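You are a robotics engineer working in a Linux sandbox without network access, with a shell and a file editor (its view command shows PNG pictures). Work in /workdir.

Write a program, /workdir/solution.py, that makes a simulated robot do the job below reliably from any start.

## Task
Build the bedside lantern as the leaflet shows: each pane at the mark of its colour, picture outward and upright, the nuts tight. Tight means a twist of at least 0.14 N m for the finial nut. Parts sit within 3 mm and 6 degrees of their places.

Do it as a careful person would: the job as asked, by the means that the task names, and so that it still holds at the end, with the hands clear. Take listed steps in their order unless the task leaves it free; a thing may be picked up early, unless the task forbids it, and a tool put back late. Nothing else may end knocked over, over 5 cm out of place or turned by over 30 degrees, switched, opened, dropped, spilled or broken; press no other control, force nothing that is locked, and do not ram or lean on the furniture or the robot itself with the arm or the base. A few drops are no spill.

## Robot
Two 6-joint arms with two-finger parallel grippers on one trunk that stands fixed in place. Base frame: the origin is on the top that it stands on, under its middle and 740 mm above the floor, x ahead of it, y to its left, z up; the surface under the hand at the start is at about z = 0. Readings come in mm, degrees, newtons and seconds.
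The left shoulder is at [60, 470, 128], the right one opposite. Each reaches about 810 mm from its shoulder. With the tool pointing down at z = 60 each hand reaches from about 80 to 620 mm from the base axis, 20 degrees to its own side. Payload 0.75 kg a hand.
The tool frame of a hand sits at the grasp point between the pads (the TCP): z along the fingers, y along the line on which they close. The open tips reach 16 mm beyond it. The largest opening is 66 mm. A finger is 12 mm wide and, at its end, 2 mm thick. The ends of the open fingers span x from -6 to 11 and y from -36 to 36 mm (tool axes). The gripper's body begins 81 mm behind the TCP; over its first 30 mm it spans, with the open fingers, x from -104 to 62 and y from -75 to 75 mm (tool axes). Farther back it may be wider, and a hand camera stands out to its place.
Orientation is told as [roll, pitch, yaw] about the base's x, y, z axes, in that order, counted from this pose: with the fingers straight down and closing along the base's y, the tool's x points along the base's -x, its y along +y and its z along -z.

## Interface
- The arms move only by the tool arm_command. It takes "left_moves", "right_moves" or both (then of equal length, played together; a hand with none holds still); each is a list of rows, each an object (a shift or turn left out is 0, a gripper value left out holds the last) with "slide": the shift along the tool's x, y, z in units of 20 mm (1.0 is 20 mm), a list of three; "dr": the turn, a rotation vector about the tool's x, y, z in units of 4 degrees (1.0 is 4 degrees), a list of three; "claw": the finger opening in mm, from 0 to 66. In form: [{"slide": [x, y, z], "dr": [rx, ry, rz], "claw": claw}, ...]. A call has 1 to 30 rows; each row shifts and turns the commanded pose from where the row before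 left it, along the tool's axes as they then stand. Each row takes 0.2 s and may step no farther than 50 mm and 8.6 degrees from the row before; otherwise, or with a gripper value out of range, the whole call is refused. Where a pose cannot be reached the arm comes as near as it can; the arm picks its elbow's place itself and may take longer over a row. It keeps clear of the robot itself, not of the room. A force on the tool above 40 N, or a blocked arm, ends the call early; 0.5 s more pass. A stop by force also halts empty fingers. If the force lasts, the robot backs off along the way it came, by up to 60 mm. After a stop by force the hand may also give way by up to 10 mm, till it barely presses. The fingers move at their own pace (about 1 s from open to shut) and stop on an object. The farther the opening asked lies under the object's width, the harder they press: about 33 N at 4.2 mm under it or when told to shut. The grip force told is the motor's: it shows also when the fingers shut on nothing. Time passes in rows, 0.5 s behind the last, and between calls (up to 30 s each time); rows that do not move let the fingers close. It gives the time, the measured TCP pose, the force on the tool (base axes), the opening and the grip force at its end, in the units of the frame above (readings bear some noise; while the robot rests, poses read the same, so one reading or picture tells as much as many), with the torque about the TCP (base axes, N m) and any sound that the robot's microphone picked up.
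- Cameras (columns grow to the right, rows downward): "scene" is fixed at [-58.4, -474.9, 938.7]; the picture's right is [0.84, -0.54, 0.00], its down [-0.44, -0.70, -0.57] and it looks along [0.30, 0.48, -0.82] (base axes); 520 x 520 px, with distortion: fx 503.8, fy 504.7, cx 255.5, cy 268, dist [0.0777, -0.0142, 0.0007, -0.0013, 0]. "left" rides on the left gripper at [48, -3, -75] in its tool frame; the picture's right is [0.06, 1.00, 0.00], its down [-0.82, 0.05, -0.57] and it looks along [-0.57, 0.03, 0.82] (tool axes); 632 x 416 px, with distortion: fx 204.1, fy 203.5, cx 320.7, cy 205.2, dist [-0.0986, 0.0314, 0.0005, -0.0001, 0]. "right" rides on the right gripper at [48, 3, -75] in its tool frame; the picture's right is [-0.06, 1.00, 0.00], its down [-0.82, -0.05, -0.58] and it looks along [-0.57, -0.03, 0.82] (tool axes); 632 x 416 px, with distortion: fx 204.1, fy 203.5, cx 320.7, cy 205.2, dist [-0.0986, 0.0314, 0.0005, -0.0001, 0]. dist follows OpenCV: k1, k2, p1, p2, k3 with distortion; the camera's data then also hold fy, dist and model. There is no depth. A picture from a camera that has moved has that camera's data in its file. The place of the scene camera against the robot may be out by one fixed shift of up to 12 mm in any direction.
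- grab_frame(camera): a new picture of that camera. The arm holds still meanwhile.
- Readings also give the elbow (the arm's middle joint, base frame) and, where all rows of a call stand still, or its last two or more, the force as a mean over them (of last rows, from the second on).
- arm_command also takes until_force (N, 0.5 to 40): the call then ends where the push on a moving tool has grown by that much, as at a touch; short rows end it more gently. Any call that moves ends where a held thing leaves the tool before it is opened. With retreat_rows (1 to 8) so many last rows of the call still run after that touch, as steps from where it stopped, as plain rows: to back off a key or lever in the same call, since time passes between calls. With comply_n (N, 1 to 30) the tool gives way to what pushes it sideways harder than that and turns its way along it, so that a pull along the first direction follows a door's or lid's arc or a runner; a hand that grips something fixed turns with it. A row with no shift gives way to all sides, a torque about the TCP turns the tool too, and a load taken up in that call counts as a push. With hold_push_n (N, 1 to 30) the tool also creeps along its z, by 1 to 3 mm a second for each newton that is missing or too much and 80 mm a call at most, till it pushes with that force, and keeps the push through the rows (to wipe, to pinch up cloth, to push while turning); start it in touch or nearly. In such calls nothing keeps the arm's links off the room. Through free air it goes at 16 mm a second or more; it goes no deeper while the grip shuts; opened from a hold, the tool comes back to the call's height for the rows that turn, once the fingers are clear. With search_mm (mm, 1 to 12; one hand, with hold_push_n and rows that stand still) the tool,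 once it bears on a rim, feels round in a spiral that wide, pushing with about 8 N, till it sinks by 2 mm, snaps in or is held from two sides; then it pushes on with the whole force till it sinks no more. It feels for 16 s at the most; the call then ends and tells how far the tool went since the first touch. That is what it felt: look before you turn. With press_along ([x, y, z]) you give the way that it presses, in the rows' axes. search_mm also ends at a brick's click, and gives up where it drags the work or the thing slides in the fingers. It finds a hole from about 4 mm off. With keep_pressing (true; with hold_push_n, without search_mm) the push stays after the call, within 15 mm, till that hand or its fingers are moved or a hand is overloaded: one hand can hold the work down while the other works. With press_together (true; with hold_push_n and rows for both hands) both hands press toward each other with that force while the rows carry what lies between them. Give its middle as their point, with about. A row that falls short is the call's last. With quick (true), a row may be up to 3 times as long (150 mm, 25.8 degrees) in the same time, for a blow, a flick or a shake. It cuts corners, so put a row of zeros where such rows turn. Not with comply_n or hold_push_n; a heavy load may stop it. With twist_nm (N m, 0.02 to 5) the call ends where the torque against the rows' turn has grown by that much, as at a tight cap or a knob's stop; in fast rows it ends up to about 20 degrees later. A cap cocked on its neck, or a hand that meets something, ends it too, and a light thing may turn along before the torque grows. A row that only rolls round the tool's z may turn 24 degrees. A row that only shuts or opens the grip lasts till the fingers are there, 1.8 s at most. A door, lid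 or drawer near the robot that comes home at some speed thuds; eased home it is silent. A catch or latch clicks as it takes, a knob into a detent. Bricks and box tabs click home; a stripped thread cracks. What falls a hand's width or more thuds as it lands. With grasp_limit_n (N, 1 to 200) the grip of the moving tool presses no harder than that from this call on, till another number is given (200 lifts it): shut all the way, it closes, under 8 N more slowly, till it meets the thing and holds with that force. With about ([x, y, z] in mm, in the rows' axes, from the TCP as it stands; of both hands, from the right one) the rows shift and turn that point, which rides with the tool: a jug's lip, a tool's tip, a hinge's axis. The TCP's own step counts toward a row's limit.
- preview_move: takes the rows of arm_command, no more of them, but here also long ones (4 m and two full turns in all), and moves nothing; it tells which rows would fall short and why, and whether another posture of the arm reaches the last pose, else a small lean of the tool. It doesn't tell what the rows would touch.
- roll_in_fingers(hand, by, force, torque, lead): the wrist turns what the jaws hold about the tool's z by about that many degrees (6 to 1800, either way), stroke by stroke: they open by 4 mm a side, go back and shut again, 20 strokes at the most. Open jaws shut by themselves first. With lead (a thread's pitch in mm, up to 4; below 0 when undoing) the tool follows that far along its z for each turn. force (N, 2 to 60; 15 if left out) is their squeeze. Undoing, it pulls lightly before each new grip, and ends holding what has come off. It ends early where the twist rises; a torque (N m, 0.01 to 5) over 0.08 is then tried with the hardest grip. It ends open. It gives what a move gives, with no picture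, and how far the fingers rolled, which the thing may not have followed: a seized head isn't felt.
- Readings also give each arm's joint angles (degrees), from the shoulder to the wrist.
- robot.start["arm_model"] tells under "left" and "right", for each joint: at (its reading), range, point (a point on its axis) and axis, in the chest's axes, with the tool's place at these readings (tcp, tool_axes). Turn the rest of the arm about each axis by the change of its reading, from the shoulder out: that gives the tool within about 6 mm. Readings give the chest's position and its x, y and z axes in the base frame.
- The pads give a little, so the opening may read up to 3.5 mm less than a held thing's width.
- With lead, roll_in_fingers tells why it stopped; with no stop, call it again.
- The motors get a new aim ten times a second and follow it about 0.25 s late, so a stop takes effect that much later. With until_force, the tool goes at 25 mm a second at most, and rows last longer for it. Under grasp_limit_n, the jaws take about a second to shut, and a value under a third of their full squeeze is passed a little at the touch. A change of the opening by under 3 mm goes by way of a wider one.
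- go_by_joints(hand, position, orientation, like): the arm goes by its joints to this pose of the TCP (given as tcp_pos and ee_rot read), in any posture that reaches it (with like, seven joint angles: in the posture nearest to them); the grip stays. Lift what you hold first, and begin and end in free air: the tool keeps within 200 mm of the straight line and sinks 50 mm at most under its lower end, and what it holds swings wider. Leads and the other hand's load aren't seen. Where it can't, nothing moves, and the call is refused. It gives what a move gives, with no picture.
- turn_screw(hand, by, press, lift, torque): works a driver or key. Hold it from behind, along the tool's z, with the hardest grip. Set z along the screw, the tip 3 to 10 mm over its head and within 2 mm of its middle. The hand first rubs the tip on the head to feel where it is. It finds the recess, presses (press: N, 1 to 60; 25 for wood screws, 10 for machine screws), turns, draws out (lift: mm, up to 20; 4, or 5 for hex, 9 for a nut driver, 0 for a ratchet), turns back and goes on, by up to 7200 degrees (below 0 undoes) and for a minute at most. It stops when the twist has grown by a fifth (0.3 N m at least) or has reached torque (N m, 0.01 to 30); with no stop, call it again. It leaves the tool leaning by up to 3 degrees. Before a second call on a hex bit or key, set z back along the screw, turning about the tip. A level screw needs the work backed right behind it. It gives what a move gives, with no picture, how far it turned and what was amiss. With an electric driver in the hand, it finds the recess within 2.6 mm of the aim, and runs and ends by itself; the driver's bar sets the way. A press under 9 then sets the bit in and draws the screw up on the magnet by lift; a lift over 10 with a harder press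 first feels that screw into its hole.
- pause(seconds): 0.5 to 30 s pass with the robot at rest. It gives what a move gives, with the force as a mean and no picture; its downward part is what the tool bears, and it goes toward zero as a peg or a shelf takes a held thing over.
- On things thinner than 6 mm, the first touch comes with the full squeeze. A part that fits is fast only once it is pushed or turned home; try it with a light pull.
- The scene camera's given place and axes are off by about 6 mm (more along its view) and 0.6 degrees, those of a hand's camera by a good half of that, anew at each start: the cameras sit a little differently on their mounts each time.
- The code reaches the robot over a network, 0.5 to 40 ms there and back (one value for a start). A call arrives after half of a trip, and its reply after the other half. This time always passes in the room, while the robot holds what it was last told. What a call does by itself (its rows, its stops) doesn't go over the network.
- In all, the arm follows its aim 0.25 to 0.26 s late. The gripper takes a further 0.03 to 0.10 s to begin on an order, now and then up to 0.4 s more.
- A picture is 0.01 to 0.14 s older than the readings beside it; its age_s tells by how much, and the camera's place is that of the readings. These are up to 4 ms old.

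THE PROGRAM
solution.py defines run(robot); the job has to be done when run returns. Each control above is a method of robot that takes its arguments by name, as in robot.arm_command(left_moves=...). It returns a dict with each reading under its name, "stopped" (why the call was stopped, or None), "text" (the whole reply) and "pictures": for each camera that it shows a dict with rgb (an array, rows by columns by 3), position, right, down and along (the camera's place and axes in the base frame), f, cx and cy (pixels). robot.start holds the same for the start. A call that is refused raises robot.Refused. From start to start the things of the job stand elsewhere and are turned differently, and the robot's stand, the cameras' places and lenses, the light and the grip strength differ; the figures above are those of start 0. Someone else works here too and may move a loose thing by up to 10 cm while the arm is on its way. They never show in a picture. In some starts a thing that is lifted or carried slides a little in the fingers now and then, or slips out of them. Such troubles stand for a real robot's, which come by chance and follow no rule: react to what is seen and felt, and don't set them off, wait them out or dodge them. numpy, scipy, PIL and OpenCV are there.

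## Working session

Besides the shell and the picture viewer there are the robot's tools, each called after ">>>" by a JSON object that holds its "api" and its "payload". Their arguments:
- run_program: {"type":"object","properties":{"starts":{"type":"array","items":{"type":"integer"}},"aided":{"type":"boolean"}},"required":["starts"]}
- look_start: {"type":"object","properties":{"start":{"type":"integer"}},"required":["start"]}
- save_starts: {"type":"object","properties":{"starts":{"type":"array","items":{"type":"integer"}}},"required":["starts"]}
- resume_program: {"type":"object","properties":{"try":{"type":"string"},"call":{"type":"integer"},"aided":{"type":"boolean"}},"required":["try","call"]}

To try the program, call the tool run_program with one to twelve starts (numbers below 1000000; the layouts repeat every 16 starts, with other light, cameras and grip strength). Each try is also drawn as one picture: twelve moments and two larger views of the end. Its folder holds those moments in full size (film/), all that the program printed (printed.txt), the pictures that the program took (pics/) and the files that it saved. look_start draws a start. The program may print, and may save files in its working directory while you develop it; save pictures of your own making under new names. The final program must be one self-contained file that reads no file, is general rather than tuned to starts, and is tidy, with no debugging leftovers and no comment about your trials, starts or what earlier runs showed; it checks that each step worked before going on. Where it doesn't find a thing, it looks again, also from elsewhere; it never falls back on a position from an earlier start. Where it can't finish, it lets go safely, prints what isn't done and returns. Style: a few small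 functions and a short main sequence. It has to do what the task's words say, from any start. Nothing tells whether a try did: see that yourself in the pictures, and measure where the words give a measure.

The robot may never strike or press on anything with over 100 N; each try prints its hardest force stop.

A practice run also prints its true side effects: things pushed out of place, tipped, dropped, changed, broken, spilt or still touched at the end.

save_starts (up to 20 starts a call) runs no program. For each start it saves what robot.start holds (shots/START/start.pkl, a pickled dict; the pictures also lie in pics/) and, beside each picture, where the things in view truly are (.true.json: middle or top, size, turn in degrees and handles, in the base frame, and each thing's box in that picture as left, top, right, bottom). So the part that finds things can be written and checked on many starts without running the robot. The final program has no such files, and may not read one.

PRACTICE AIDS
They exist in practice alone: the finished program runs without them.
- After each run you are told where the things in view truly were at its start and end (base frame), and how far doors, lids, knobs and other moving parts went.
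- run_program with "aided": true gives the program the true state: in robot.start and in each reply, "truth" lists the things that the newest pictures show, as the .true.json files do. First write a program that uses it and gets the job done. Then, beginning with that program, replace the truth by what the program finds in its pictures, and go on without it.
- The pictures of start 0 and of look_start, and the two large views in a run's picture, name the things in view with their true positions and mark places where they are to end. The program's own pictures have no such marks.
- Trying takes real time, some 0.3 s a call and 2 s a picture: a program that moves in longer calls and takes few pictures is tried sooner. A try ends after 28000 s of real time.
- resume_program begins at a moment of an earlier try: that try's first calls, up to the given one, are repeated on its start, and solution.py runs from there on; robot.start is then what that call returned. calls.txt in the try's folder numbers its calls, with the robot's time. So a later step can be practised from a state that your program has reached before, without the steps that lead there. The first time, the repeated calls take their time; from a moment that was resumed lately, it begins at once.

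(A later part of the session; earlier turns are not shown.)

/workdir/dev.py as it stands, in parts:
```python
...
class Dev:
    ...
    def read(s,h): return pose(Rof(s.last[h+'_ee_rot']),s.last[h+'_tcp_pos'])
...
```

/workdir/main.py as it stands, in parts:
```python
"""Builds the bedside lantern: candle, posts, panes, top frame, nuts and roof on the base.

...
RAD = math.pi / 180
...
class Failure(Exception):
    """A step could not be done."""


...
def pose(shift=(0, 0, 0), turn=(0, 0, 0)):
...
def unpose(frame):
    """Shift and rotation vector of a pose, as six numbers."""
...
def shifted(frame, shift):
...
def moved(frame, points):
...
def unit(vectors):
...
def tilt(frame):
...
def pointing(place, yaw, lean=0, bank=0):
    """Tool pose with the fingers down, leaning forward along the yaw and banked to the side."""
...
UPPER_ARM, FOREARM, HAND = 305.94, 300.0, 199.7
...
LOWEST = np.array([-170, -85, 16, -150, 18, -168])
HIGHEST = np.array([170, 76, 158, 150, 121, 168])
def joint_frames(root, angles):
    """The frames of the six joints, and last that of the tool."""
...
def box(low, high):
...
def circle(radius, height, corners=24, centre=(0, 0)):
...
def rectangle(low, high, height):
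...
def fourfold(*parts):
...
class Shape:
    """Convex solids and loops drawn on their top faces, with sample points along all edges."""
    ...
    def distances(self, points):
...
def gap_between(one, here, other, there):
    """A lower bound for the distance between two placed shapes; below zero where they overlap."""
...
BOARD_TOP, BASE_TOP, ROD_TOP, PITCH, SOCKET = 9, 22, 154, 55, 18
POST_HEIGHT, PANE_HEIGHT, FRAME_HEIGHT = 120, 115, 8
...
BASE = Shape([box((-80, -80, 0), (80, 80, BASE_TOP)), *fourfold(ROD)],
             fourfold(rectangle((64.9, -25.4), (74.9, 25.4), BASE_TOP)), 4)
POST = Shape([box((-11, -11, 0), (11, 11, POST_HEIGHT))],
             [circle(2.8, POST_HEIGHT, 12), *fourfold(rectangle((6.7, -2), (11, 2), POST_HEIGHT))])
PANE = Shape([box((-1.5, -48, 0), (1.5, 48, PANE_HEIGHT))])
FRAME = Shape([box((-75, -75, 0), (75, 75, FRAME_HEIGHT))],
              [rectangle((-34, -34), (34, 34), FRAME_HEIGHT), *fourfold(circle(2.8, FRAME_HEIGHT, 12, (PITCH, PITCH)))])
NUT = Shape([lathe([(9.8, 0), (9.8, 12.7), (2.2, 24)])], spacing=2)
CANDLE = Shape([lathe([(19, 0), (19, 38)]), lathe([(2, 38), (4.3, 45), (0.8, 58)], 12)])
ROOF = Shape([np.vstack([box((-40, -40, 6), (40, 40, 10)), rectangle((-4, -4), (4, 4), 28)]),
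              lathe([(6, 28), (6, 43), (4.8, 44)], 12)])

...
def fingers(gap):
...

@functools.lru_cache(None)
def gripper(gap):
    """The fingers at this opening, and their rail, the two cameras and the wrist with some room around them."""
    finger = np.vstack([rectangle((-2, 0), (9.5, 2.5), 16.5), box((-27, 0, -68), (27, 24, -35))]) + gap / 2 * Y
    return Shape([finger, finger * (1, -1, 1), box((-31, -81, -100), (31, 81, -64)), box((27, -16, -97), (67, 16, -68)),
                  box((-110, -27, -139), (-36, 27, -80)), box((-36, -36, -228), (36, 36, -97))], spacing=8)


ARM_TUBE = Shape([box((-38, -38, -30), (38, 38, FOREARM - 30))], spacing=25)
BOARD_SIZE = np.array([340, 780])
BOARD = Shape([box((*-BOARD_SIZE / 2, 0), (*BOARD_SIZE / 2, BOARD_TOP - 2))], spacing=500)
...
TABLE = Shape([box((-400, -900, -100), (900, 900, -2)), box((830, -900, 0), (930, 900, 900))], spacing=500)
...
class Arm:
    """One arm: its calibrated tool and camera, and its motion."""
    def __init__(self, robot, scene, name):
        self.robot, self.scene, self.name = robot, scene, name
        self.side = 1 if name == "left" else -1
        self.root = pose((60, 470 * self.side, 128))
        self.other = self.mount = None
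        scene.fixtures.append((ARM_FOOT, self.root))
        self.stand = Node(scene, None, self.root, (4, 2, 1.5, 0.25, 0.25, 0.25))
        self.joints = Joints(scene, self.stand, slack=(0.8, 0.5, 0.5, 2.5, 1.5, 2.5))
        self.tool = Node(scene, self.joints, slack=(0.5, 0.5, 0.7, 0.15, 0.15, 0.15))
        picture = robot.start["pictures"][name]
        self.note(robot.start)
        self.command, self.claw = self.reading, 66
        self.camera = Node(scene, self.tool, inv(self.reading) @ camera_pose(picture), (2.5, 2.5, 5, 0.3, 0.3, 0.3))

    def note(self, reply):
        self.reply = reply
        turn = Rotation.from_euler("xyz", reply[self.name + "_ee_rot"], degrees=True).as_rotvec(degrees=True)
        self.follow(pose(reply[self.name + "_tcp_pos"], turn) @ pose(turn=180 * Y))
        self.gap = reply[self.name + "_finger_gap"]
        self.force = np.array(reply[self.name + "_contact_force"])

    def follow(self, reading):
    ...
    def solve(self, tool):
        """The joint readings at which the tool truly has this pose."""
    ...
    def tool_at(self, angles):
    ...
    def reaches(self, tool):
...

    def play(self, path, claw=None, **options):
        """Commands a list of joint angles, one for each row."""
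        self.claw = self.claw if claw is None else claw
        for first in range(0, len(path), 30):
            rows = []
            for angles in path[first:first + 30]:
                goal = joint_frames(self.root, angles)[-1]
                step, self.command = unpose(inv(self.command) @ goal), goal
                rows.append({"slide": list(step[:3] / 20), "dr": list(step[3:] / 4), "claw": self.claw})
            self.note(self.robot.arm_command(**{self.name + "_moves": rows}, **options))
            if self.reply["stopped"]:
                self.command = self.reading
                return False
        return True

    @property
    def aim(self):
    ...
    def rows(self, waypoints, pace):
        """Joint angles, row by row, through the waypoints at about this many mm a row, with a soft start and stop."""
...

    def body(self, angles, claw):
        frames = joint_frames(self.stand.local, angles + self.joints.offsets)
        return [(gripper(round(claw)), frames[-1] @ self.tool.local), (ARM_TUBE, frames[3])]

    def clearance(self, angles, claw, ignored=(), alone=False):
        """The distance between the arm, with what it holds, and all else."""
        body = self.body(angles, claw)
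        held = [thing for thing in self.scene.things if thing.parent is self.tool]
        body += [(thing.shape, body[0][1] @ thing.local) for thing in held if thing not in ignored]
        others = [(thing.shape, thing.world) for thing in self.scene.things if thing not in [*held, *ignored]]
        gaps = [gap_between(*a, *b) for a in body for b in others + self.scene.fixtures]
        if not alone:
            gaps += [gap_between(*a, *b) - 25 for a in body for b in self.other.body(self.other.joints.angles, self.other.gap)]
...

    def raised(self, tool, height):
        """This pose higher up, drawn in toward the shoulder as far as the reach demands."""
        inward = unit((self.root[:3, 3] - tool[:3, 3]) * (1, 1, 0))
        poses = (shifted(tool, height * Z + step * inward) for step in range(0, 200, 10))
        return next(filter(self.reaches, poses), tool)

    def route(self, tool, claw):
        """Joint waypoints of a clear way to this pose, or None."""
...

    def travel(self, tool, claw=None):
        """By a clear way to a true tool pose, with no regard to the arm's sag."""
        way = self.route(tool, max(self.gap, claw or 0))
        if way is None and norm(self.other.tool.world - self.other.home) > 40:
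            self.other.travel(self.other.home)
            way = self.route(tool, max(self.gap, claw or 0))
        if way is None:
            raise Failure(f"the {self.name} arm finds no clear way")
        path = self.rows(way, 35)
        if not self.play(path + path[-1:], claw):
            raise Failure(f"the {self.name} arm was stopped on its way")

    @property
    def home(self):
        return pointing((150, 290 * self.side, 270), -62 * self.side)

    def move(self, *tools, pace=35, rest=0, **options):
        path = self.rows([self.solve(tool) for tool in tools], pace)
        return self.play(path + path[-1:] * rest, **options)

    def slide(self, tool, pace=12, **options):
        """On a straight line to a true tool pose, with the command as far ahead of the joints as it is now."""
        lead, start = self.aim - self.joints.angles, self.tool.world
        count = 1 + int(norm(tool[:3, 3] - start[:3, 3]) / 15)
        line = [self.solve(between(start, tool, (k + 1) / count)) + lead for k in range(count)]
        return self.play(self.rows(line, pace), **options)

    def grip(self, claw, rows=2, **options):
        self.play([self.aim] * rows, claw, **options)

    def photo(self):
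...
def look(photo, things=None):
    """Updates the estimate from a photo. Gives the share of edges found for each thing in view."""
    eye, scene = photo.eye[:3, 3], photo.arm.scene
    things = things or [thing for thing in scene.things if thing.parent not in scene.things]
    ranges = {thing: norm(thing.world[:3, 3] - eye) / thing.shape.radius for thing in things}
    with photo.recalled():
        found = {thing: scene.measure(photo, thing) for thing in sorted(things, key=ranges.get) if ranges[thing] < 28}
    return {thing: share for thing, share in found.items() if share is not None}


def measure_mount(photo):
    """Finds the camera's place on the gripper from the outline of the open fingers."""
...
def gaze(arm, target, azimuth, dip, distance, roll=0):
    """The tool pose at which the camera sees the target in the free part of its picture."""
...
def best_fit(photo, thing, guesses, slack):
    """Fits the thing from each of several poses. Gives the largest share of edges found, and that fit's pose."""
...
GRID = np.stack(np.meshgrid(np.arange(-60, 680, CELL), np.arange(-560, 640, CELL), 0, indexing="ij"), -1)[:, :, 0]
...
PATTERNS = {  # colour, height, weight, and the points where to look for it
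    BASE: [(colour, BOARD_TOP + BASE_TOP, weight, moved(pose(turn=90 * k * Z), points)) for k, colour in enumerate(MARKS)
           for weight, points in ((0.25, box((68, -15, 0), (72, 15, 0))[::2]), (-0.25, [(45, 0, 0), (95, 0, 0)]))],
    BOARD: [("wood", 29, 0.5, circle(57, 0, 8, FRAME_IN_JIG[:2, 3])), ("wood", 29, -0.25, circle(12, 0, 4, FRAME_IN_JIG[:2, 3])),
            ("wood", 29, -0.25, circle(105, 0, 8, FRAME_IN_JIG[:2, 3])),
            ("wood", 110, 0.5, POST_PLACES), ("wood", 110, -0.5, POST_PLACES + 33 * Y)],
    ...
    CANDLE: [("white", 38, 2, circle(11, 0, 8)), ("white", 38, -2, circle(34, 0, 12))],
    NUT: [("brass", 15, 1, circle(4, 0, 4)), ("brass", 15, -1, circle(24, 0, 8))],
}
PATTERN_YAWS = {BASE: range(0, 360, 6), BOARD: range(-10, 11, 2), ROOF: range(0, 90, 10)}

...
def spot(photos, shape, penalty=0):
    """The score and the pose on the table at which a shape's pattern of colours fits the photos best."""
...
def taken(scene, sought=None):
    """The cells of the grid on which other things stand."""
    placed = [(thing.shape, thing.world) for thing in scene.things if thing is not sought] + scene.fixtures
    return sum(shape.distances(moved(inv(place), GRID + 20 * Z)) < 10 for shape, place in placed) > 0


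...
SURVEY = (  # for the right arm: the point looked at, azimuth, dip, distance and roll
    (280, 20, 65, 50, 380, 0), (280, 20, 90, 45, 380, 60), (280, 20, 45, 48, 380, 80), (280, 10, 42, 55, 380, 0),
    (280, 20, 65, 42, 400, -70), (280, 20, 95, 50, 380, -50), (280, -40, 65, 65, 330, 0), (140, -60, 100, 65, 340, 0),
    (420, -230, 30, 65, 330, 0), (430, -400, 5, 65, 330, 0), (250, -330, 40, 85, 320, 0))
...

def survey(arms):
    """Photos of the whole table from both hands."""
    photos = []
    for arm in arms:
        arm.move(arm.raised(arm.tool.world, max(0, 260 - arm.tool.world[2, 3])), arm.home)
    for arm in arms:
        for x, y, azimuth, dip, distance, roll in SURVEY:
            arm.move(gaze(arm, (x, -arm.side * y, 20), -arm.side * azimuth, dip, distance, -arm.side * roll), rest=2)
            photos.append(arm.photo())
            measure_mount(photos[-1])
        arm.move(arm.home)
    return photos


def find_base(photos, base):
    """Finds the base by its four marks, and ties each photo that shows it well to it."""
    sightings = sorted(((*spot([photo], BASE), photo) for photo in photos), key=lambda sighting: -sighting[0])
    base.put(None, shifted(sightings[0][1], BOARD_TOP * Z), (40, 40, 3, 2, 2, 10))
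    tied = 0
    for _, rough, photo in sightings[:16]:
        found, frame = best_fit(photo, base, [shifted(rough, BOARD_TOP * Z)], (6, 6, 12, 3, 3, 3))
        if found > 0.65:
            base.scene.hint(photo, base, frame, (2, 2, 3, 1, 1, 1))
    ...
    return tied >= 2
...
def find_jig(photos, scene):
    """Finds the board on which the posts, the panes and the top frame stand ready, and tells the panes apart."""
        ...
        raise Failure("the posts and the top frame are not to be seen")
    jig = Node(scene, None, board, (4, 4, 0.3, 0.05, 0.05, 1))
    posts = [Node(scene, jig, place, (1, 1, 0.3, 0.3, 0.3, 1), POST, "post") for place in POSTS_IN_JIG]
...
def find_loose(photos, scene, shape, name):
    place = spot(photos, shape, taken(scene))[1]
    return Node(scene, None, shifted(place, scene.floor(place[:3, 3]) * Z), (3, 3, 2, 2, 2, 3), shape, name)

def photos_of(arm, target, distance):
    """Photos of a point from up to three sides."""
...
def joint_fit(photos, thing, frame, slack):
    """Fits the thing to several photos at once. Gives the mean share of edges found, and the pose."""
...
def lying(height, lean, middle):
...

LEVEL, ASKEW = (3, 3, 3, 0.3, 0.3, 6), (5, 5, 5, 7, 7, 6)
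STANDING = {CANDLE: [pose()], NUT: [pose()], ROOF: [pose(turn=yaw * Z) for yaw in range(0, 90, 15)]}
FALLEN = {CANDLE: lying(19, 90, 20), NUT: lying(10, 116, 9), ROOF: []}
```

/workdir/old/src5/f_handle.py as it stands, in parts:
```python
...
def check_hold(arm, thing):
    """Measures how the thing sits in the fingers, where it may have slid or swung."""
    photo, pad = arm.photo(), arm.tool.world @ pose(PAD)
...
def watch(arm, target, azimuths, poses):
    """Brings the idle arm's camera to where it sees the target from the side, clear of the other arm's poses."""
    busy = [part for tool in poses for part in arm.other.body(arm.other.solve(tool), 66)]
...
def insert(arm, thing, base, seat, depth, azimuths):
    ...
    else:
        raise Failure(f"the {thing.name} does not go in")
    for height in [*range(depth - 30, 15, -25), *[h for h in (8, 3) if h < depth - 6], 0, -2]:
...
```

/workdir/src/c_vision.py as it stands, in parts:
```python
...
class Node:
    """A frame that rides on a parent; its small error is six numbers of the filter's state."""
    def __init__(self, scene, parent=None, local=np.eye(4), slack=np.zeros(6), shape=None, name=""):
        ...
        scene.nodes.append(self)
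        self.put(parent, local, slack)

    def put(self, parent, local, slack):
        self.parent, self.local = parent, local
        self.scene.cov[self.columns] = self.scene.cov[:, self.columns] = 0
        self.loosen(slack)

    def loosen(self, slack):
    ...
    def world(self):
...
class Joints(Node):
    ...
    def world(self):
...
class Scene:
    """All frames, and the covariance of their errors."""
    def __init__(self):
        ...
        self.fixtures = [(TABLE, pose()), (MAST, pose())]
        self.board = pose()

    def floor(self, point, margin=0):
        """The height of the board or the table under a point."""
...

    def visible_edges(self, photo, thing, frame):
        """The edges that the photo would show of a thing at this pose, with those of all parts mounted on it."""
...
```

```bash
cd /workdir && python - <<'E'
p='src/a_geometry.py'; s=open(p).read()
s=s.replace('''    """A step could not be done."""
''','''    """The job cannot be finished."""


class Mishap(Failure):
    """A step went wrong, but may be tried again."""
''')
open(p,'w').write(s)

p='src/b_shapes.py'; s=open(p).read()
s=s.replace('''ROOF = Shape([np.vstack([box((-40, -40, 6), (40, 40, 10)), rectangle((-4, -4), (4, 4), 28)]),
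''','''ROOF = Shape([box((-33, -33, 0), (33, 33, 6)), np.vstack([box((-40, -40, 6), (40, 40, 10)), rectangle((-4, -4), (4, 4), 28)]),
''')
old=s[s.index("@functools.lru_cache(None)\ndef gripper"):s.index("ARM_TUBE =")]
s=s.replace(old,'''@functools.lru_cache(None)
def jaws(gap):
    finger = np.vstack([rectangle((-2, 0), (9.5, 2.5), 16.5), box((-27, 0, -68), (27, 24, -35))]) + gap / 2 * Y
    return Shape([finger, finger * (1, -1, 1)], spacing=6)


HOUSING = Shape([box((-31, -81, -100), (31, 81, -64)), box((27, -16, -97), (67, 16, -68)),
                 box((-110, -27, -139), (-36, 27, -80)), box((-36, -36, -228), (36, 36, -97))], spacing=12)
''')
open(p,'w').write(s)

p='src/c_vision.py'; s=open(p).read()
s=s.replace('''        self.put(parent, local, slack)

    def put(self, parent, local, slack):
        self.parent, self.local = parent, local
''','''        self.put(parent, local, slack)

    def put(self, parent, local, slack, depth=0):
        """Moves the frame to a new parent, on which it is guided for `depth` upward."""
        self.parent, self.local, self.depth = parent, local, depth
''')
s=s.replace("        self.board = pose()\n","        self.table, self.board = Node(self), pose()\n")
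s=s.replace('''    def visible_edges(self''','''    def clearance(self, body, ignored=()):
        """The distance between some placed shapes and all else but the arms."""
        others = [(thing.shape, thing.world) for thing in self.things if thing not in ignored] + self.fixtures
        return min(gap_between(*part, *other) for part in body for other in others)

    def visible_edges(self''')
open(p,'w').write(s)

p='src/d_arm.py'; s=open(p).read()
s=s.replace("self.command, self.claw = self.reading, 66","self.command, self.claw, self.in_step = self.reading, 66, False")
s=s.replace('''        self.force = np.array(reply[self.name + "_contact_force"])
''','''        self.force, self.twist = np.array(reply[self.name + "_contact_force"]), reply[self.name + "_moment"][2]
''')
s=s.replace('''                self.command = self.reading
                return False
        return True
''','''                self.command, self.in_step = self.reading, False
                return False
        return True

    def get_in_step(self):
        """After a stop the robot's own aim is known only roughly; an absolute move sets it anew."""
        turn = Rotation.from_matrix((self.command @ pose(turn=180 * Y))[:3, :3]).as_euler("xyz", degrees=True)
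        with contextlib.suppress(self.robot.Refused):
            self.note(self.robot.go_by_joints(hand=self.name, position=list(self.command[:3, 3]), orientation=list(turn),
                                              like=self.reply[self.name + "_joint angles"]))
            self.in_step = True

    @property
    def held(self):
        return [thing for thing in self.scene.things if thing.parent is self.tool]
''')
old=s[s.index("    def body(self"):s.index("    def raised(")]
s=s.replace(old,'''    def body(self, angles, claw):
        frames = joint_frames(self.stand.local, angles + self.joints.offsets)
        tool = frames[-1] @ self.tool.local
        return [(jaws(round(claw)), tool), (HOUSING, tool), (ARM_TUBE, frames[3])]

    def clearance(self, angles, claw, alone=False):
        """The distance between the arm, with what it holds, and all else."""
        body = self.body(angles, claw) + [(thing.shape, self.tool_at(angles) @ thing.local) for thing in self.held]
        other = [] if alone else self.other.body(self.other.joints.angles, self.other.gap)
        return min([self.scene.clearance(body, self.held)] + [gap_between(*a, *b) - 25 for a in body for b in other])

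''')
old=s[s.index("    def travel(self"):s.index("    def move(self")]
s=s.replace(old,'''    def travel(self, tool, claw=None):
        """By a clear way to a true tool pose, with no regard to the arm's sag."""
        if not self.in_step:
            self.get_in_step()
        way = self.route(tool, max(self.gap, claw or 0))
        if way is None and self.other.park():
            way = self.route(tool, max(self.gap, claw or 0))
        if way is None:
            raise Mishap(f"the {self.name} arm finds no clear way")
        path = self.rows(way, 35)
        if not self.play(path + path[-1:], claw):
            raise Mishap(f"the {self.name} arm was stopped on its way")

    @property
    def home(self):
        return pointing((150, 290 * self.side, 270), -62 * self.side)

    def park(self):
        """Goes home. Tells whether it had to move."""
        away = norm(self.tool.world - self.home) > 40
        if away:
            self.travel(self.home)
        return away

''')
old=s[s.index("    def move(self"):s.index("    def slide(self")]
s=s.replace(old,'')
s=s.replace('''    def grip(self, claw, rows=2, **options):
        self.play([self.aim] * rows, claw, **options)
''','''    def steer(self, point, target):
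        """Swings a point of the tool over a target from the wrist alone, whose light joints stick the least."""
        for _ in range(5):
            tool = self.tool.world
            error, wrist = (target - moved(tool, point)) * (1, 1, 0), moved(tool, -HAND * Z)
            if norm(error) < 0.6:
                return
            lever = moved(tool, point) - wrist
            self.slide(pose(wrist, np.cross(lever, error) / (lever @ lever) / RAD) @ pose(-wrist) @ tool)

    def roll(self, angle):
        """Turns the last joint alone."""
        start = self.aim
        return self.play(np.linspace(start, np.r_[start[:5], angle], 2 + int(abs(angle - start[5]) / 22.5))[1:])

    def grip(self, claw):
        self.play([self.aim] * 3, claw)
''')
s=s.replace("def play(self, path, claw=None, **options):","def play(self, path, claw=None):").replace('{self.name + "_moves": rows}, **options)','{self.name + "_moves": rows})')
s=s.replace("def slide(self, tool, pace=12, **options):","def slide(self, tool):").replace("self.rows(line, pace), **options)","self.rows(line, 12))")
open(p,'w').write(s)

p='src/e_look.py'; s=open(p).read()
s=s.replace("things = things or [thing for thing in scene.things if thing.parent not in scene.things]","things = things or [thing for thing in scene.things if thing.parent not in scene.things and thing.shape.radius > 50]")
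old=s[s.index("def survey(arms)"):s.index("def find_base(")]
s=s.replace(old,'''def survey(arms):
    """Photos of the whole table from both hands."""
    photos = []
    for arm in arms:
        arm.other.park()
        for x, y, azimuth, dip, distance, roll in SURVEY:
            with contextlib.suppress(Mishap):
                arm.travel(gaze(arm, (x, -arm.side * y, 20), -arm.side * azimuth, dip, distance, -arm.side * roll), 66)
                photos.append(arm.photo())
                measure_mount(photos[-1])
    return photos


''')
s=s.replace("base.put(None,","base.put(base.scene.table,").replace("jig = Node(scene, None,","jig = Node(scene, scene.table,")
s=s.replace("return Node(scene, None, shifted(place, scene.floor(place[:3, 3]) * Z), (3, 3, 2, 2, 2, 3), shape, name)","return Node(scene, scene.table, shifted(place, scene.floor(place[:3, 3]) * Z), ASKEW, shape, name)")
s=s.replace('''    NUT: [("brass", 15, 1''','''    FRAME: [("wood", 20, 1, circle(57, 0, 8)), ("wood", 20, -0.5, circle(12, 0, 4)), ("wood", 20, -0.5, circle(105, 0, 8))],
    POST: [("wood", height, weight, circle(radius, 0, 4)) for height in (60, 110) for weight, radius in ((0.5, 4), (-0.5, 30))],
    NUT: [("brass", 15, 1''')
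s=s.replace("ROOF: range(0, 90, 10)}","ROOF: range(0, 90, 10), FRAME: range(0, 90, 6)}")
s=s[:s.index("LEVEL, ASKEW =")]
s+='''LEVEL, ASKEW = (3, 3, 3, 0.3, 0.3, 6), (5, 5, 5, 7, 7, 6)
TURNED = [pose(turn=yaw * Z) for yaw in range(0, 90, 15)]
STANDING = {CANDLE: [pose()], NUT: [pose()], ROOF: TURNED, FRAME: TURNED, POST: TURNED}
FALLEN = {CANDLE: lying(19, 90, 20), NUT: lying(10, 116, 9)}


def inspect(arms, thing):
    """Looks closely at the thing's supposed place, and finds how it stands or lies there. Tells if it is there."""
    shape, middle = thing.shape, moved(thing.world, thing.shape.middle)
    arm = min(arms, key=lambda arm: norm(middle - arm.root[:3, 3]))
    photos = photos_of(arm, middle, 150 + shape.radius)
    ground = pose((*middle[:2], moved(thing.world, shape.points)[:, 2].min()))
    standing = [ground @ attitude for attitude in STANDING.get(shape, ())]
    guesses = [thing.world, *standing, *(ground @ attitude for attitude in FALLEN.get(shape, ()))]
    fits = [(*joint_fit(photos, thing, guess, ASKEW), 0) for guess in guesses]
    fits += [(*joint_fit(photos, thing, guess, LEVEL), 0.07) for guess in standing]
    found, frame, level = max(fits, key=lambda fit: fit[0] + fit[2])
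    if found < 0.48:
        return False
    near = norm(frame[:3, 3] - thing.world[:3, 3]) < 5
    thing.put(thing.parent, inv(thing.parent.world) @ frame, np.divide(LEVEL if level else ASKEW, 3), thing.depth * near)
    for photo in photos:
        look(photo, [thing])
    return True


def locate(arms, thing):
    """Finds the thing where it is supposed to be or, failing that, anywhere on the table."""
    if inspect(arms, thing):
        return
    scene = thing.scene
    photos, barred = survey(arms), taken(scene, thing)
    for _ in range(3 if thing.shape in PATTERNS else 0):
        place = spot(photos, thing.shape, barred)[1]
        thing.put(scene.table, shifted(place, scene.floor(place[:3, 3]) * Z), ASKEW)
        if inspect(arms, thing):
            return
        barred |= norm(GRID - place[:3, 3], axis=-1) < 30
    raise Failure(f"the {thing.name} is not to be found")


'''
s=s.replace("for thing in scene.things if thing is not sought] + scene.fixtures","for thing in scene.things if sought not in (thing, thing.parent)] + scene.fixtures")
open(p,'w').write(s)
E
cat > src/f_plan.py <<'E'
# ---------------------------------------------------------------- planning how to carry a part

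PAD = np.array([3, 0, 11])


class Grasp:
    """A way to hold a part: the tool's pose in the part's frame, and the width between the fingers."""

    def __init__(self, point, yaw, lean, width, cost=0, pad=PAD):
        self.tool = pointing(point, yaw, lean) @ pose(-pad)
        self.width, self.opening, self.cost = width, min(width + 18, 66), abs(lean) + cost


def leans(*angles):
    return [sign * angle for angle in angles for sign in (1, -1)]


GRASPS = {
    POST: [Grasp((0, 0, 85), 0, lean, 22) for lean in (0, *leans(10, 20, 30, 40), 50)],
    PANE: [Grasp((0, aside, 85), yaw, lean, 3, abs(aside))
           for yaw in (90, 270) for lean in (0, *leans(10, 20, 30, 40)) for aside in (0, 15, -15)],
    FRAME: [Grasp((54.5, 0, 3), yaw, lean, 41) for yaw in (90, 270) for lean in (0, *leans(10, 20, 30))],
    NUT: [Grasp((0, 0, 9), 0, 0, 19.5, pad=9.5 * Z),
          *(Grasp((0, 0, 8.5), 0, lean, 19.5, pad=PAD + 2 * Z) for lean in leans(20, 40, 70, 90, 116, 140))],
    CANDLE: [Grasp((0, 0, 18), 0, 0, 38), *(Grasp((0, 0, 21), 0, lean, 38) for lean in leans(20, 40, 50, 70, 90, 115))],
    ROOF: [Grasp((0, 0, 35), yaw, lean, 12) for yaw in range(0, 90, 15) for lean in (0, *leans(15, 30))],
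}
SYMMETRY = {POST: 4, PANE: 1, FRAME: 4, NUT: 24, CANDLE: 24, ROOF: 4}


class Place:
    """A pose on a parent where a part can rest. For `depth` above it the part is guided."""

    def __init__(self, parent, local, depth=0, plumb=False):
        self.parent, self.local, self.depth, self.plumb = parent, local, depth, plumb

    def above(self, height):
        return self.parent.world @ shifted(self.local, height * Z)

    def turned(self, angle):
        return Place(self.parent, self.local @ pose(turn=angle * Z), self.depth, self.plumb)


def strain(arm, tool):
    """How awkward a pose is for the arm; infinite if it is out of reach."""
    angles = arm.solve(tool)
    room = np.minimum(angles - LOWEST, HIGHEST - angles)
    return np.inf if room.min() < 0 else np.clip((20, 20, 30, 100, 15, 80) - room, 0, None) @ (1, 1, 1.2, 0.3, 1, 0.2)


def easiest_hold(thing, arm, grasp, place):
    """The least effort of holding the thing at a place, and the place turned as the part's symmetry allows for that."""
    options, best = [], (np.inf, place)
    for angle in range(0, 360, 360 // SYMMETRY[thing.shape]) if not (place.plumb and grasp.cost) else ():
        turned = place.turned(angle)
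        effort = strain(arm, turned.above(0) @ grasp.tool)
        if effort < np.inf:
            options.append((effort + strain(arm, turned.above(place.depth + 35) @ grasp.tool), turned))
    for effort, turned in sorted(options, key=lambda option: option[0]):
        if effort >= best[0]:
            break
        tips, *body = arm.body(arm.solve(turned.above(0) @ grasp.tool), grasp.opening)
        body += arm.body(arm.solve(turned.above(45) @ grasp.tool), grasp.opening)[1:]
        if thing.scene.clearance([tips], [thing]) > 0 and (room := thing.scene.clearance(body, [thing])) > 5:
            best = min(best, (effort + 6 * max(18 - room, 0), turned), key=lambda option: option[0])
    return best


def plan(arms, thing, seats, stops):
    """Arm, grasp, start and end of the first leg of the easiest way to a seat, by way of two stops at most."""
    hold = functools.lru_cache(None)(functools.partial(easiest_hold, thing))
    start, ends = Place(thing.parent, thing.local, thing.depth), dict.fromkeys(seats, 0)
    ways = list(itertools.product(arms, GRASPS[thing.shape]))
    for stage in range(3):
        legs = [(rest + way[1].cost + hold(*way, start)[0] + hold(*way, end)[0], way, end)
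                for way in ways if hold(*way, start)[0] < np.inf for end, rest in ends.items()]
        effort, way, end = min(legs, key=lambda leg: leg[0], default=(np.inf, None, None))
        if effort < np.inf:
            return (*way, hold(*way, start)[1], hold(*way, end)[1], stage == 0)
        onward = {way: way[1].cost + min((rest + hold(*way, end)[0] for end, rest in ends.items()), default=np.inf) for way in ways}
        ends = {stop: min((rest + hold(*way, stop)[0] for way, rest in onward.items() if rest < np.inf), default=np.inf)
                for stop in stops if stage < 2}
        ends = {stop: rest for stop, rest in ends.items() if rest < np.inf}
    raise Failure(f"no arm can bring the {thing.name} to its place")


def free_spots(thing):
    """Places on the board and the table where the thing can be set down for a new grip."""
    scene, room, spots = thing.scene, thing.shape.radius + 12, []
    others = [(other.shape, inv(other.world)) for other in scene.things if other is not thing]
    others += [(shape, inv(place)) for shape, place in scene.fixtures if shape not in (TABLE, BOARD)]
    for column, row in itertools.product(range(1, 12), range(-9, 10)):
        point = np.array([40 * column, 40 * row, 25])
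        if (scene.floor(point, room) == scene.floor(point, -room)
                and all(shape.distances(moved(frame, point)) > room for shape, frame in others)):
            ground = pose((*point[:2], scene.floor(point) + 1))
            fallen = FALLEN.get(thing.shape, [])[::3] if tilt(thing.world) > 60 and column % 2 and row % 2 else []
            spots += [Place(scene.table, ground @ attitude) for attitude in (pose(), *fallen)]
    return spots


E
cat > src/g_handle.py <<'E'
# ---------------------------------------------------------------- picking and placing

def check_hold(arm, thing, grasp):
    """Measures how the thing sits in the fingers, where it may have slid or swung."""
    if abs(arm.gap + 1.2 - grasp.width) > min(grasp.width / 2, 4):
        raise Mishap(f"the {thing.name} is not between the fingers")
    photo, pad = arm.photo(), arm.tool.world @ pose(PAD)
    down = unit(-pad[2, :3] * (1, 0, 1))
    guesses = [pad @ pose(slide * down, swing * Y) @ inv(pad) @ thing.world
               for slide in range(-5, min(30, int(thing.shape.radius)), 5) for swing in (0, 6, -6)]
    found, frame = best_fit(photo, thing, guesses, (1.5, 1.5, 2, 1.5, 1.5, 1.5))
    thing.put(arm.tool, inv(arm.tool.world) @ frame if found > 0.4 else thing.local, (1, 1, 1, 1, 1, 1.5))
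    look(photo, [thing])


def height_over_pads(thing, tool):
    return moved(thing.world, thing.shape.points)[:, 2].max() - moved(tool, PAD)[2]


def carry(arm, thing, place, height):
    """Slides the held thing to a height over its place, and gives the height at which it is then."""
    arm.slide(place.above(height) @ inv(thing.local))
    return moved(inv(place.parent.world), thing.world[:3, 3])[2] - place.local[2, 3]


def draw_out(arm, thing, place, height):
    """Lifts the held thing straight out of its guides."""
    for step in (6, 14, 25, *range(45, int(place.depth) + 10, 25)):
        if height < step < place.depth + 10:
            carry(arm, thing, place, step)
    carry(arm, thing, place, place.depth + 35)


def pick(arm, thing, grasp, place):
    """Takes the thing from its place and lifts it clear."""
    def hand(height):
        return shifted(thing.world @ grasp.tool, height * Z)

    thing.put(place.parent, place.local, (1, 1, 1, 0.7, 0.7, 1), place.depth)
    top = height_over_pads(thing, hand(0))
    arm.travel(hand(top + 45), grasp.opening)
    for height in (top + 25, top + 10, 8):
        if height != top + 10:
            photo = arm.photo()
            look(photo)
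            if look(photo, [thing]).get(thing, 1) < 0.3:
                raise Mishap(f"the {thing.name} is not where it was")
        arm.slide(hand(height))
    for _ in range(3):
        arm.slide(hand(0))
        if abs(arm.tool.world[2, 3] - hand(0)[2, 3]) < 1.5:
            break
    arm.steer(PAD, moved(hand(0), PAD))
    arm.grip(0)
    place.local = thing.local
    thing.put(arm.tool, shifted(inv(arm.tool.world) @ thing.world, 0 * Y), (1, 1.5, 1, 1.5, 1.5, 2))
    draw_out(arm, thing, place, 0)
    check_hold(arm, thing, grasp)


def watch(arm, target, poses):
    """Brings the idle arm's camera to where it sees the target from the side, clear of the other arm's poses."""
    busy = [part for tool in poses for part in arm.other.body(arm.other.solve(tool), 66)]
    azimuths = (-45, -60, -90, -120) if arm.side > 0 else (135, 120, 45, 60, 90)
    for azimuth, distance, dip in itertools.product(azimuths, (220, 280, 340), (20, 35)):
        view = gaze(arm, target, azimuth, dip, distance)
        if (arm.reaches(view) and min(gap_between(*a, *b) for a in arm.body(arm.solve(view), 66) for b in busy) > 45
                and arm.clearance(arm.solve(view), 66) > 20 and arm.route(view, 66)):
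            return arm.travel(view, 66)


def observe(arm, thing, place):
    """Looks from both hands at the thing, at the base it is meant for, and at the parts around its seat."""
    base = place.parent
    if base.shape is None:
        return
    base.loosen((1, 1, 0.1, 0.05, 0.05, 0.5))
    parts = [part for part in arm.scene.things if part.parent is base and norm(part.local[:2, 3] - place.local[:2, 3]) < 85]
    if max(look(viewer.photo(), [base, *parts, thing]).get(base, 0) for viewer in (arm, arm.other)) < 0.3:
        raise Mishap("the base is not where it was")


def lower(arm, thing, place):
    """Lowers the held thing step by step from just above its guides, till it is home or meets with resistance."""
    depth = int(place.depth)
    steps = [depth - 2, depth - 6, *range(depth - 30, 15, -25), 8, 3, 0, -2]
    for height in sorted({step for step in steps if -2 <= step < depth}, reverse=True):
        pushed = 0
        while (excess := carry(arm, thing, place, height) - max(height, 0)) > 2.5:
            pushed += excess
            if pushed > 9 or arm.reply["stopped"]:
                return


def set_down(arm, thing, grasp, place):
    """Brings the held thing to rest at a place, and sees that it is home."""
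    def hand(height):
        return place.above(height) @ inv(thing.local)

    depth = place.depth
    if place.parent.shape is BASE and place.local[2, 3] + depth + 35 < ROD_TOP:
        arm.travel(arm.raised(hand(depth + 35), 110))
        observe(arm, thing, place)
    arm.travel(hand(depth + 35))
    check_hold(arm, thing, grasp)
    if depth:
        poses = [hand(height) @ pose(turn=roll * Z) for height in (0, depth / 2, depth + 35)
                 for roll in range(0, 360, 45 if thing.shape is NUT else 360)]
        watch(arm.other, place.above(depth + 15)[:3, 3], poses)
    for _ in range(4):
        for height in (22, 14, 8, 4, 2):
            if height in (22, 8, 2):
                observe(arm, thing, place)
            carry(arm, thing, place, depth + height)
        arm.steer(thing.local[:3, 3], place.above(depth)[:3, 3])
        lower(arm, thing, place)
        check_hold(arm, thing, grasp)
        observe(arm, thing, place)
        offset = unpose(inv(place.above(0)) @ thing.world)
        height = moved(inv(place.parent.world), thing.world[:3, 3])[2] - place.local[2, 3]
        if height < 2.5 and (norm(offset[:2]) < 2.5 or not depth):
            return
        draw_out(arm, thing, place, height)
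        check_hold(arm, thing, grasp)
    raise Mishap(f"the {thing.name} does not go in")


def release(arm, thing, grasp, place):
    """Lets go and draws the hand away."""
    arm.grip(grasp.width + 14)
    if thing.parent is arm.tool:
        thing.put(place.parent, place.local, (0.5, 0.5, 1, 0.4, 0.4, 1.5), place.depth)
    for height in (10, height_over_pads(thing, arm.tool.world) + 25):
        arm.slide(shifted(arm.tool.world, height * Z))


def back_off(arm, thing, grasp, start):
    """After a mishap: puts the thing back if it is still held, and frees the hand."""
    if thing.parent is arm.tool and arm.gap > grasp.width / 2 - 0.5:
        arm.slide(shifted(arm.tool.world, 30 * Z))
        set_down(arm, thing, grasp, start)
    release(arm, thing, grasp, start)


def bring(arms, base, thing, seats, stops=(), finish=None):
    """Mounts the thing on one of the seats, with new grips at stops as needed, and tries again after a mishap."""
    for _ in range(7):
        if thing.parent is thing.scene.table:
            locate(arms, thing)
        spots = free_spots(thing) if thing.shape in (CANDLE, NUT, ROOF) else []
        arm, grasp, start, end, last = plan(arms, thing, seats, [*stops, *spots])
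        try:
            arm.other.park()
            pick(arm, thing, grasp, start)
            set_down(arm, thing, grasp, end)
            if last and finish:
                finish(arm, thing, grasp, end)
            release(arm, thing, grasp, end)
            if last:
                return end
        except Mishap as mishap:
            print(f"Trying again: {mishap}.")
            back_off(arm, thing, grasp, start)
            locate(arms, base)
            if thing.parent is not thing.scene.table:
                locate(arms, thing)
    raise Failure(f"the {thing.name} could not be mounted")


E
cat > src/h_steps.py <<'E'
# ---------------------------------------------------------------- the steps of the leaflet

SIDES = [pose(turn=90 * k * Z) for k in range(4)]
FRAME_SEAT, NUT_SINK, THREAD, TIGHT = SOCKET + POST_HEIGHT, 2.2, 0.87, 0.22
FRAME_TOP = FRAME_SEAT + FRAME_HEIGHT
SLAB = Shape([box((-80, -80, 5), (80, 80, BASE_TOP))], spacing=10)


def work_site(arms, base):
    """The nearest place to which the base can slide so that it stands firm and an arm can turn each nut."""
    scene = base.scene

    def drawback(shift):
        rods = moved(shifted(base.world, shift), np.vstack(fourfold([(PITCH, PITCH, 0)])))
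        reach = max(min(norm((rod - arm.root[:3, 3])[:2]) for arm in arms) for rod in rods)
        overhang = (abs(moved(inv(scene.board), rods)[:, :2]) - BOARD_SIZE / 2).max()
        return max(reach - 505, 0) + 2 * max(overhang + 10, 0) + 0.05 * norm(shift) + 4 * shift.any()

    def room(shift):
        others = [thing for thing in scene.things if base not in (thing, thing.parent) and thing.parent is not arms[0].tool
                  and thing.parent is not arms[1].tool]
        return min(gap_between(SLAB, shifted(base.world, shift), thing.shape, thing.world) for thing in others)

    shifts = [np.array([x, y, 0]) for x in range(-160, 161, 8) for y in range(-96, 97, 8)]
    return next(base.world[:3, 3] + shift for shift in sorted(shifts, key=drawback) if not shift.any()
                or all(room(share * shift) > min(18, room(0 * shift) - 1 + 15 * share) for share in np.linspace(1, 0.1, 7)))


def slide_base(arm, candle, grasp, seat):
    """Slides the base to the work site by the seated candle."""
    base = seat.parent
    site = work_site((arm, arm.other), base)
    for _ in range(30):
        way, before = (site - base.world[:3, 3]) * (1, 1, 0), candle.world[:3, 3]
        if norm(way) < 6:
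            return
        arm.other.park()
        offset = unpose(inv(seat.above(0)) @ candle.world)
        if norm(offset[:2]) > 4:
            draw_out(arm, candle, seat, 0)
            set_down(arm, candle, grasp, seat)
            continue
        level = candle.world[2, 3] - seat.above(0)[2, 3] - (offset[2] > 1.5) * 1.5
        arm.slide(shifted(seat.above(0), unit(way) * min(norm(way), 12) + level * Z) @ inv(candle.local))
        base.local = shifted(base.local, (candle.world[:3, 3] - before) * (1, 1, 0))
        base.loosen((3, 3, 1, 1, 1, 2))
        look(arm.photo(), [base, candle])
    raise Mishap("the base does not slide")


def tighten(arm, nut, grasp, seat):
    """Turns the nut down in strokes of the last joint, with a new grip between them, till it resists."""
    base, twists, turned = seat.parent, [], 0
    for _ in range(12):
        while arm.aim[5] < 159:
            extra = np.array(twists[-3:]) - np.median(twists or 0)
            step = min(5 if np.any(extra > 0.08) else 18, 160 - arm.aim[5])
            if not arm.roll(arm.aim[5] + step) or arm.gap < 12:
                raise Mishap("the nut has slipped from the fingers")
            turned += step
            twists.append(arm.twist)
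            if len(twists) > 20 and min(twists[-2:]) - np.median(twists) > TIGHT:
                nut.put(base, shifted(seat.local, (FRAME_TOP - seat.local[2, 3]) * Z), (0.3, 0.3, 0.5, 0.3, 0.3, 1))
                return
        arm.grip(36)
        nut.put(base, shifted(seat.local, -min(turned / 360 * THREAD, 5.5) * Z), (0.4, 0.4, 0.7, 0.5, 0.5, 1))
        arm.roll(-160)
        base.loosen((1.5, 1.5, 0.1, 0.05, 0.05, 1))
        look(arm.photo(), [base, nut])
        for _ in range(3):
            error = FRAME_TOP + 19.5 - moved(inv(base.world), arm.tool.world[:3, 3])[2]
            if abs(error) > 1.2:
                arm.slide(shifted(arm.tool.world, error * Z))
        arm.steer((1, 0, 10), nut.world[:3, 3])
        arm.grip(0)
    raise Failure("a nut turns without getting tight")


def farthest_first(arm, seats):
    return sorted(seats, key=lambda seat: -norm(seat.above(0)[:3, 3] - arm.root[:3, 3]))


def mount_candle(arms, base, candle):
    bring(arms, base, candle, [Place(base, pose(SOCKET * Z), BASE_TOP - SOCKET, plumb=True)], finish=slide_base)


def mount_posts(arms, base, posts):
    rods = farthest_first(arms[0], [Place(base, side @ pose((PITCH, PITCH, SOCKET)), ROD_TOP - SOCKET) for side in SIDES])
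    for index, post in enumerate(posts):
        bring(arms, base, post, [rods[index]], rods[index + 1:])


def mount_panes(arms, base, panes):
    panes = {Place(base, side @ pose((PITCH, 0, BASE_TOP)), FRAME_SEAT - BASE_TOP): pane for side, pane in zip(SIDES, panes)}
    slots = farthest_first(arms[0], panes)
    for index, slot in enumerate(slots):
        bring(arms, base, panes[slot], [slot], slots[index + 1:])


def mount_frame(arms, base, frame):
    bring(arms, base, frame, [Place(base, pose(FRAME_SEAT * Z), ROD_TOP - FRAME_SEAT)])


def mount_nuts(arms, base, nuts):
    rods = [Place(base, side @ pose((PITCH, PITCH, ROD_TOP - NUT_SINK)), NUT_SINK, plumb=True) for side in SIDES]
    ledges = [Place(base, side @ pose((PITCH + 3, 0, FRAME_TOP + 1))) for side in SIDES]
    for nut in nuts:
        done = bring(arms, base, nut, rods, ledges, tighten)
        rods = [rod for rod in rods if norm(rod.local[:3, 3] - done.local[:3, 3]) > 1]


def mount_roof(arms, base, roof):
    bring(arms, base, roof, [Place(base, pose((FRAME_TOP - 6) * Z), 6)])


def take_stock(arms):
    """Finds the base and, in the leaflet's order, the parts for each step."""
    scene = arms[0].scene
    base, photos = Node(scene, scene.table, pose((0, 0, -500)), shape=BASE, name="base"), []
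    for _ in range(2):
        photos += survey(arms)
        if find_base(photos, base):
            break
    else:
        raise Failure("the base is not to be found")
    posts, panes, frame = find_jig(photos, scene)
    roof, candle = find_loose(photos, scene, ROOF, "roof"), find_loose(photos, scene, CANDLE, "candle")
    nuts = [find_loose(photos, scene, NUT, "nut") for _ in SIDES]
    return base, (candle, posts, panes, frame, nuts, roof)


STEPS = {"candle": mount_candle, "posts": mount_posts, "panes": mount_panes, "top frame": mount_frame,
         "nuts": mount_nuts, "roof": mount_roof}


def wake(robot):
    """Both arms, raised clear of whatever may stand on the table."""
    scene = Scene()
    arms = [Arm(robot, scene, name) for name in ("left", "right")]
    for arm, other in (arms, arms[::-1]):
        arm.other = other
        arm.slide(arm.raised(arm.tool.world, max(0, 260 - arm.tool.world[2, 3])))
    return arms


def run(robot):
    arms, to_do = wake(robot), list(STEPS)
    try:
        base, parts = take_stock(arms)
        for (name, step), part in zip(STEPS.items(), parts):
            step(arms, base, part)
            to_do.remove(name)
        print("The lantern is built.")
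    except Failure as failure:
        print(f"Stopped: {failure}. Not done: {', '.join(to_do)}.")
    for arm in arms:
        with contextlib.suppress(Mishap):
            arm.park()
E
./build.sh; wc main.py
```

```text
 1340  8070 64355 main.py
```

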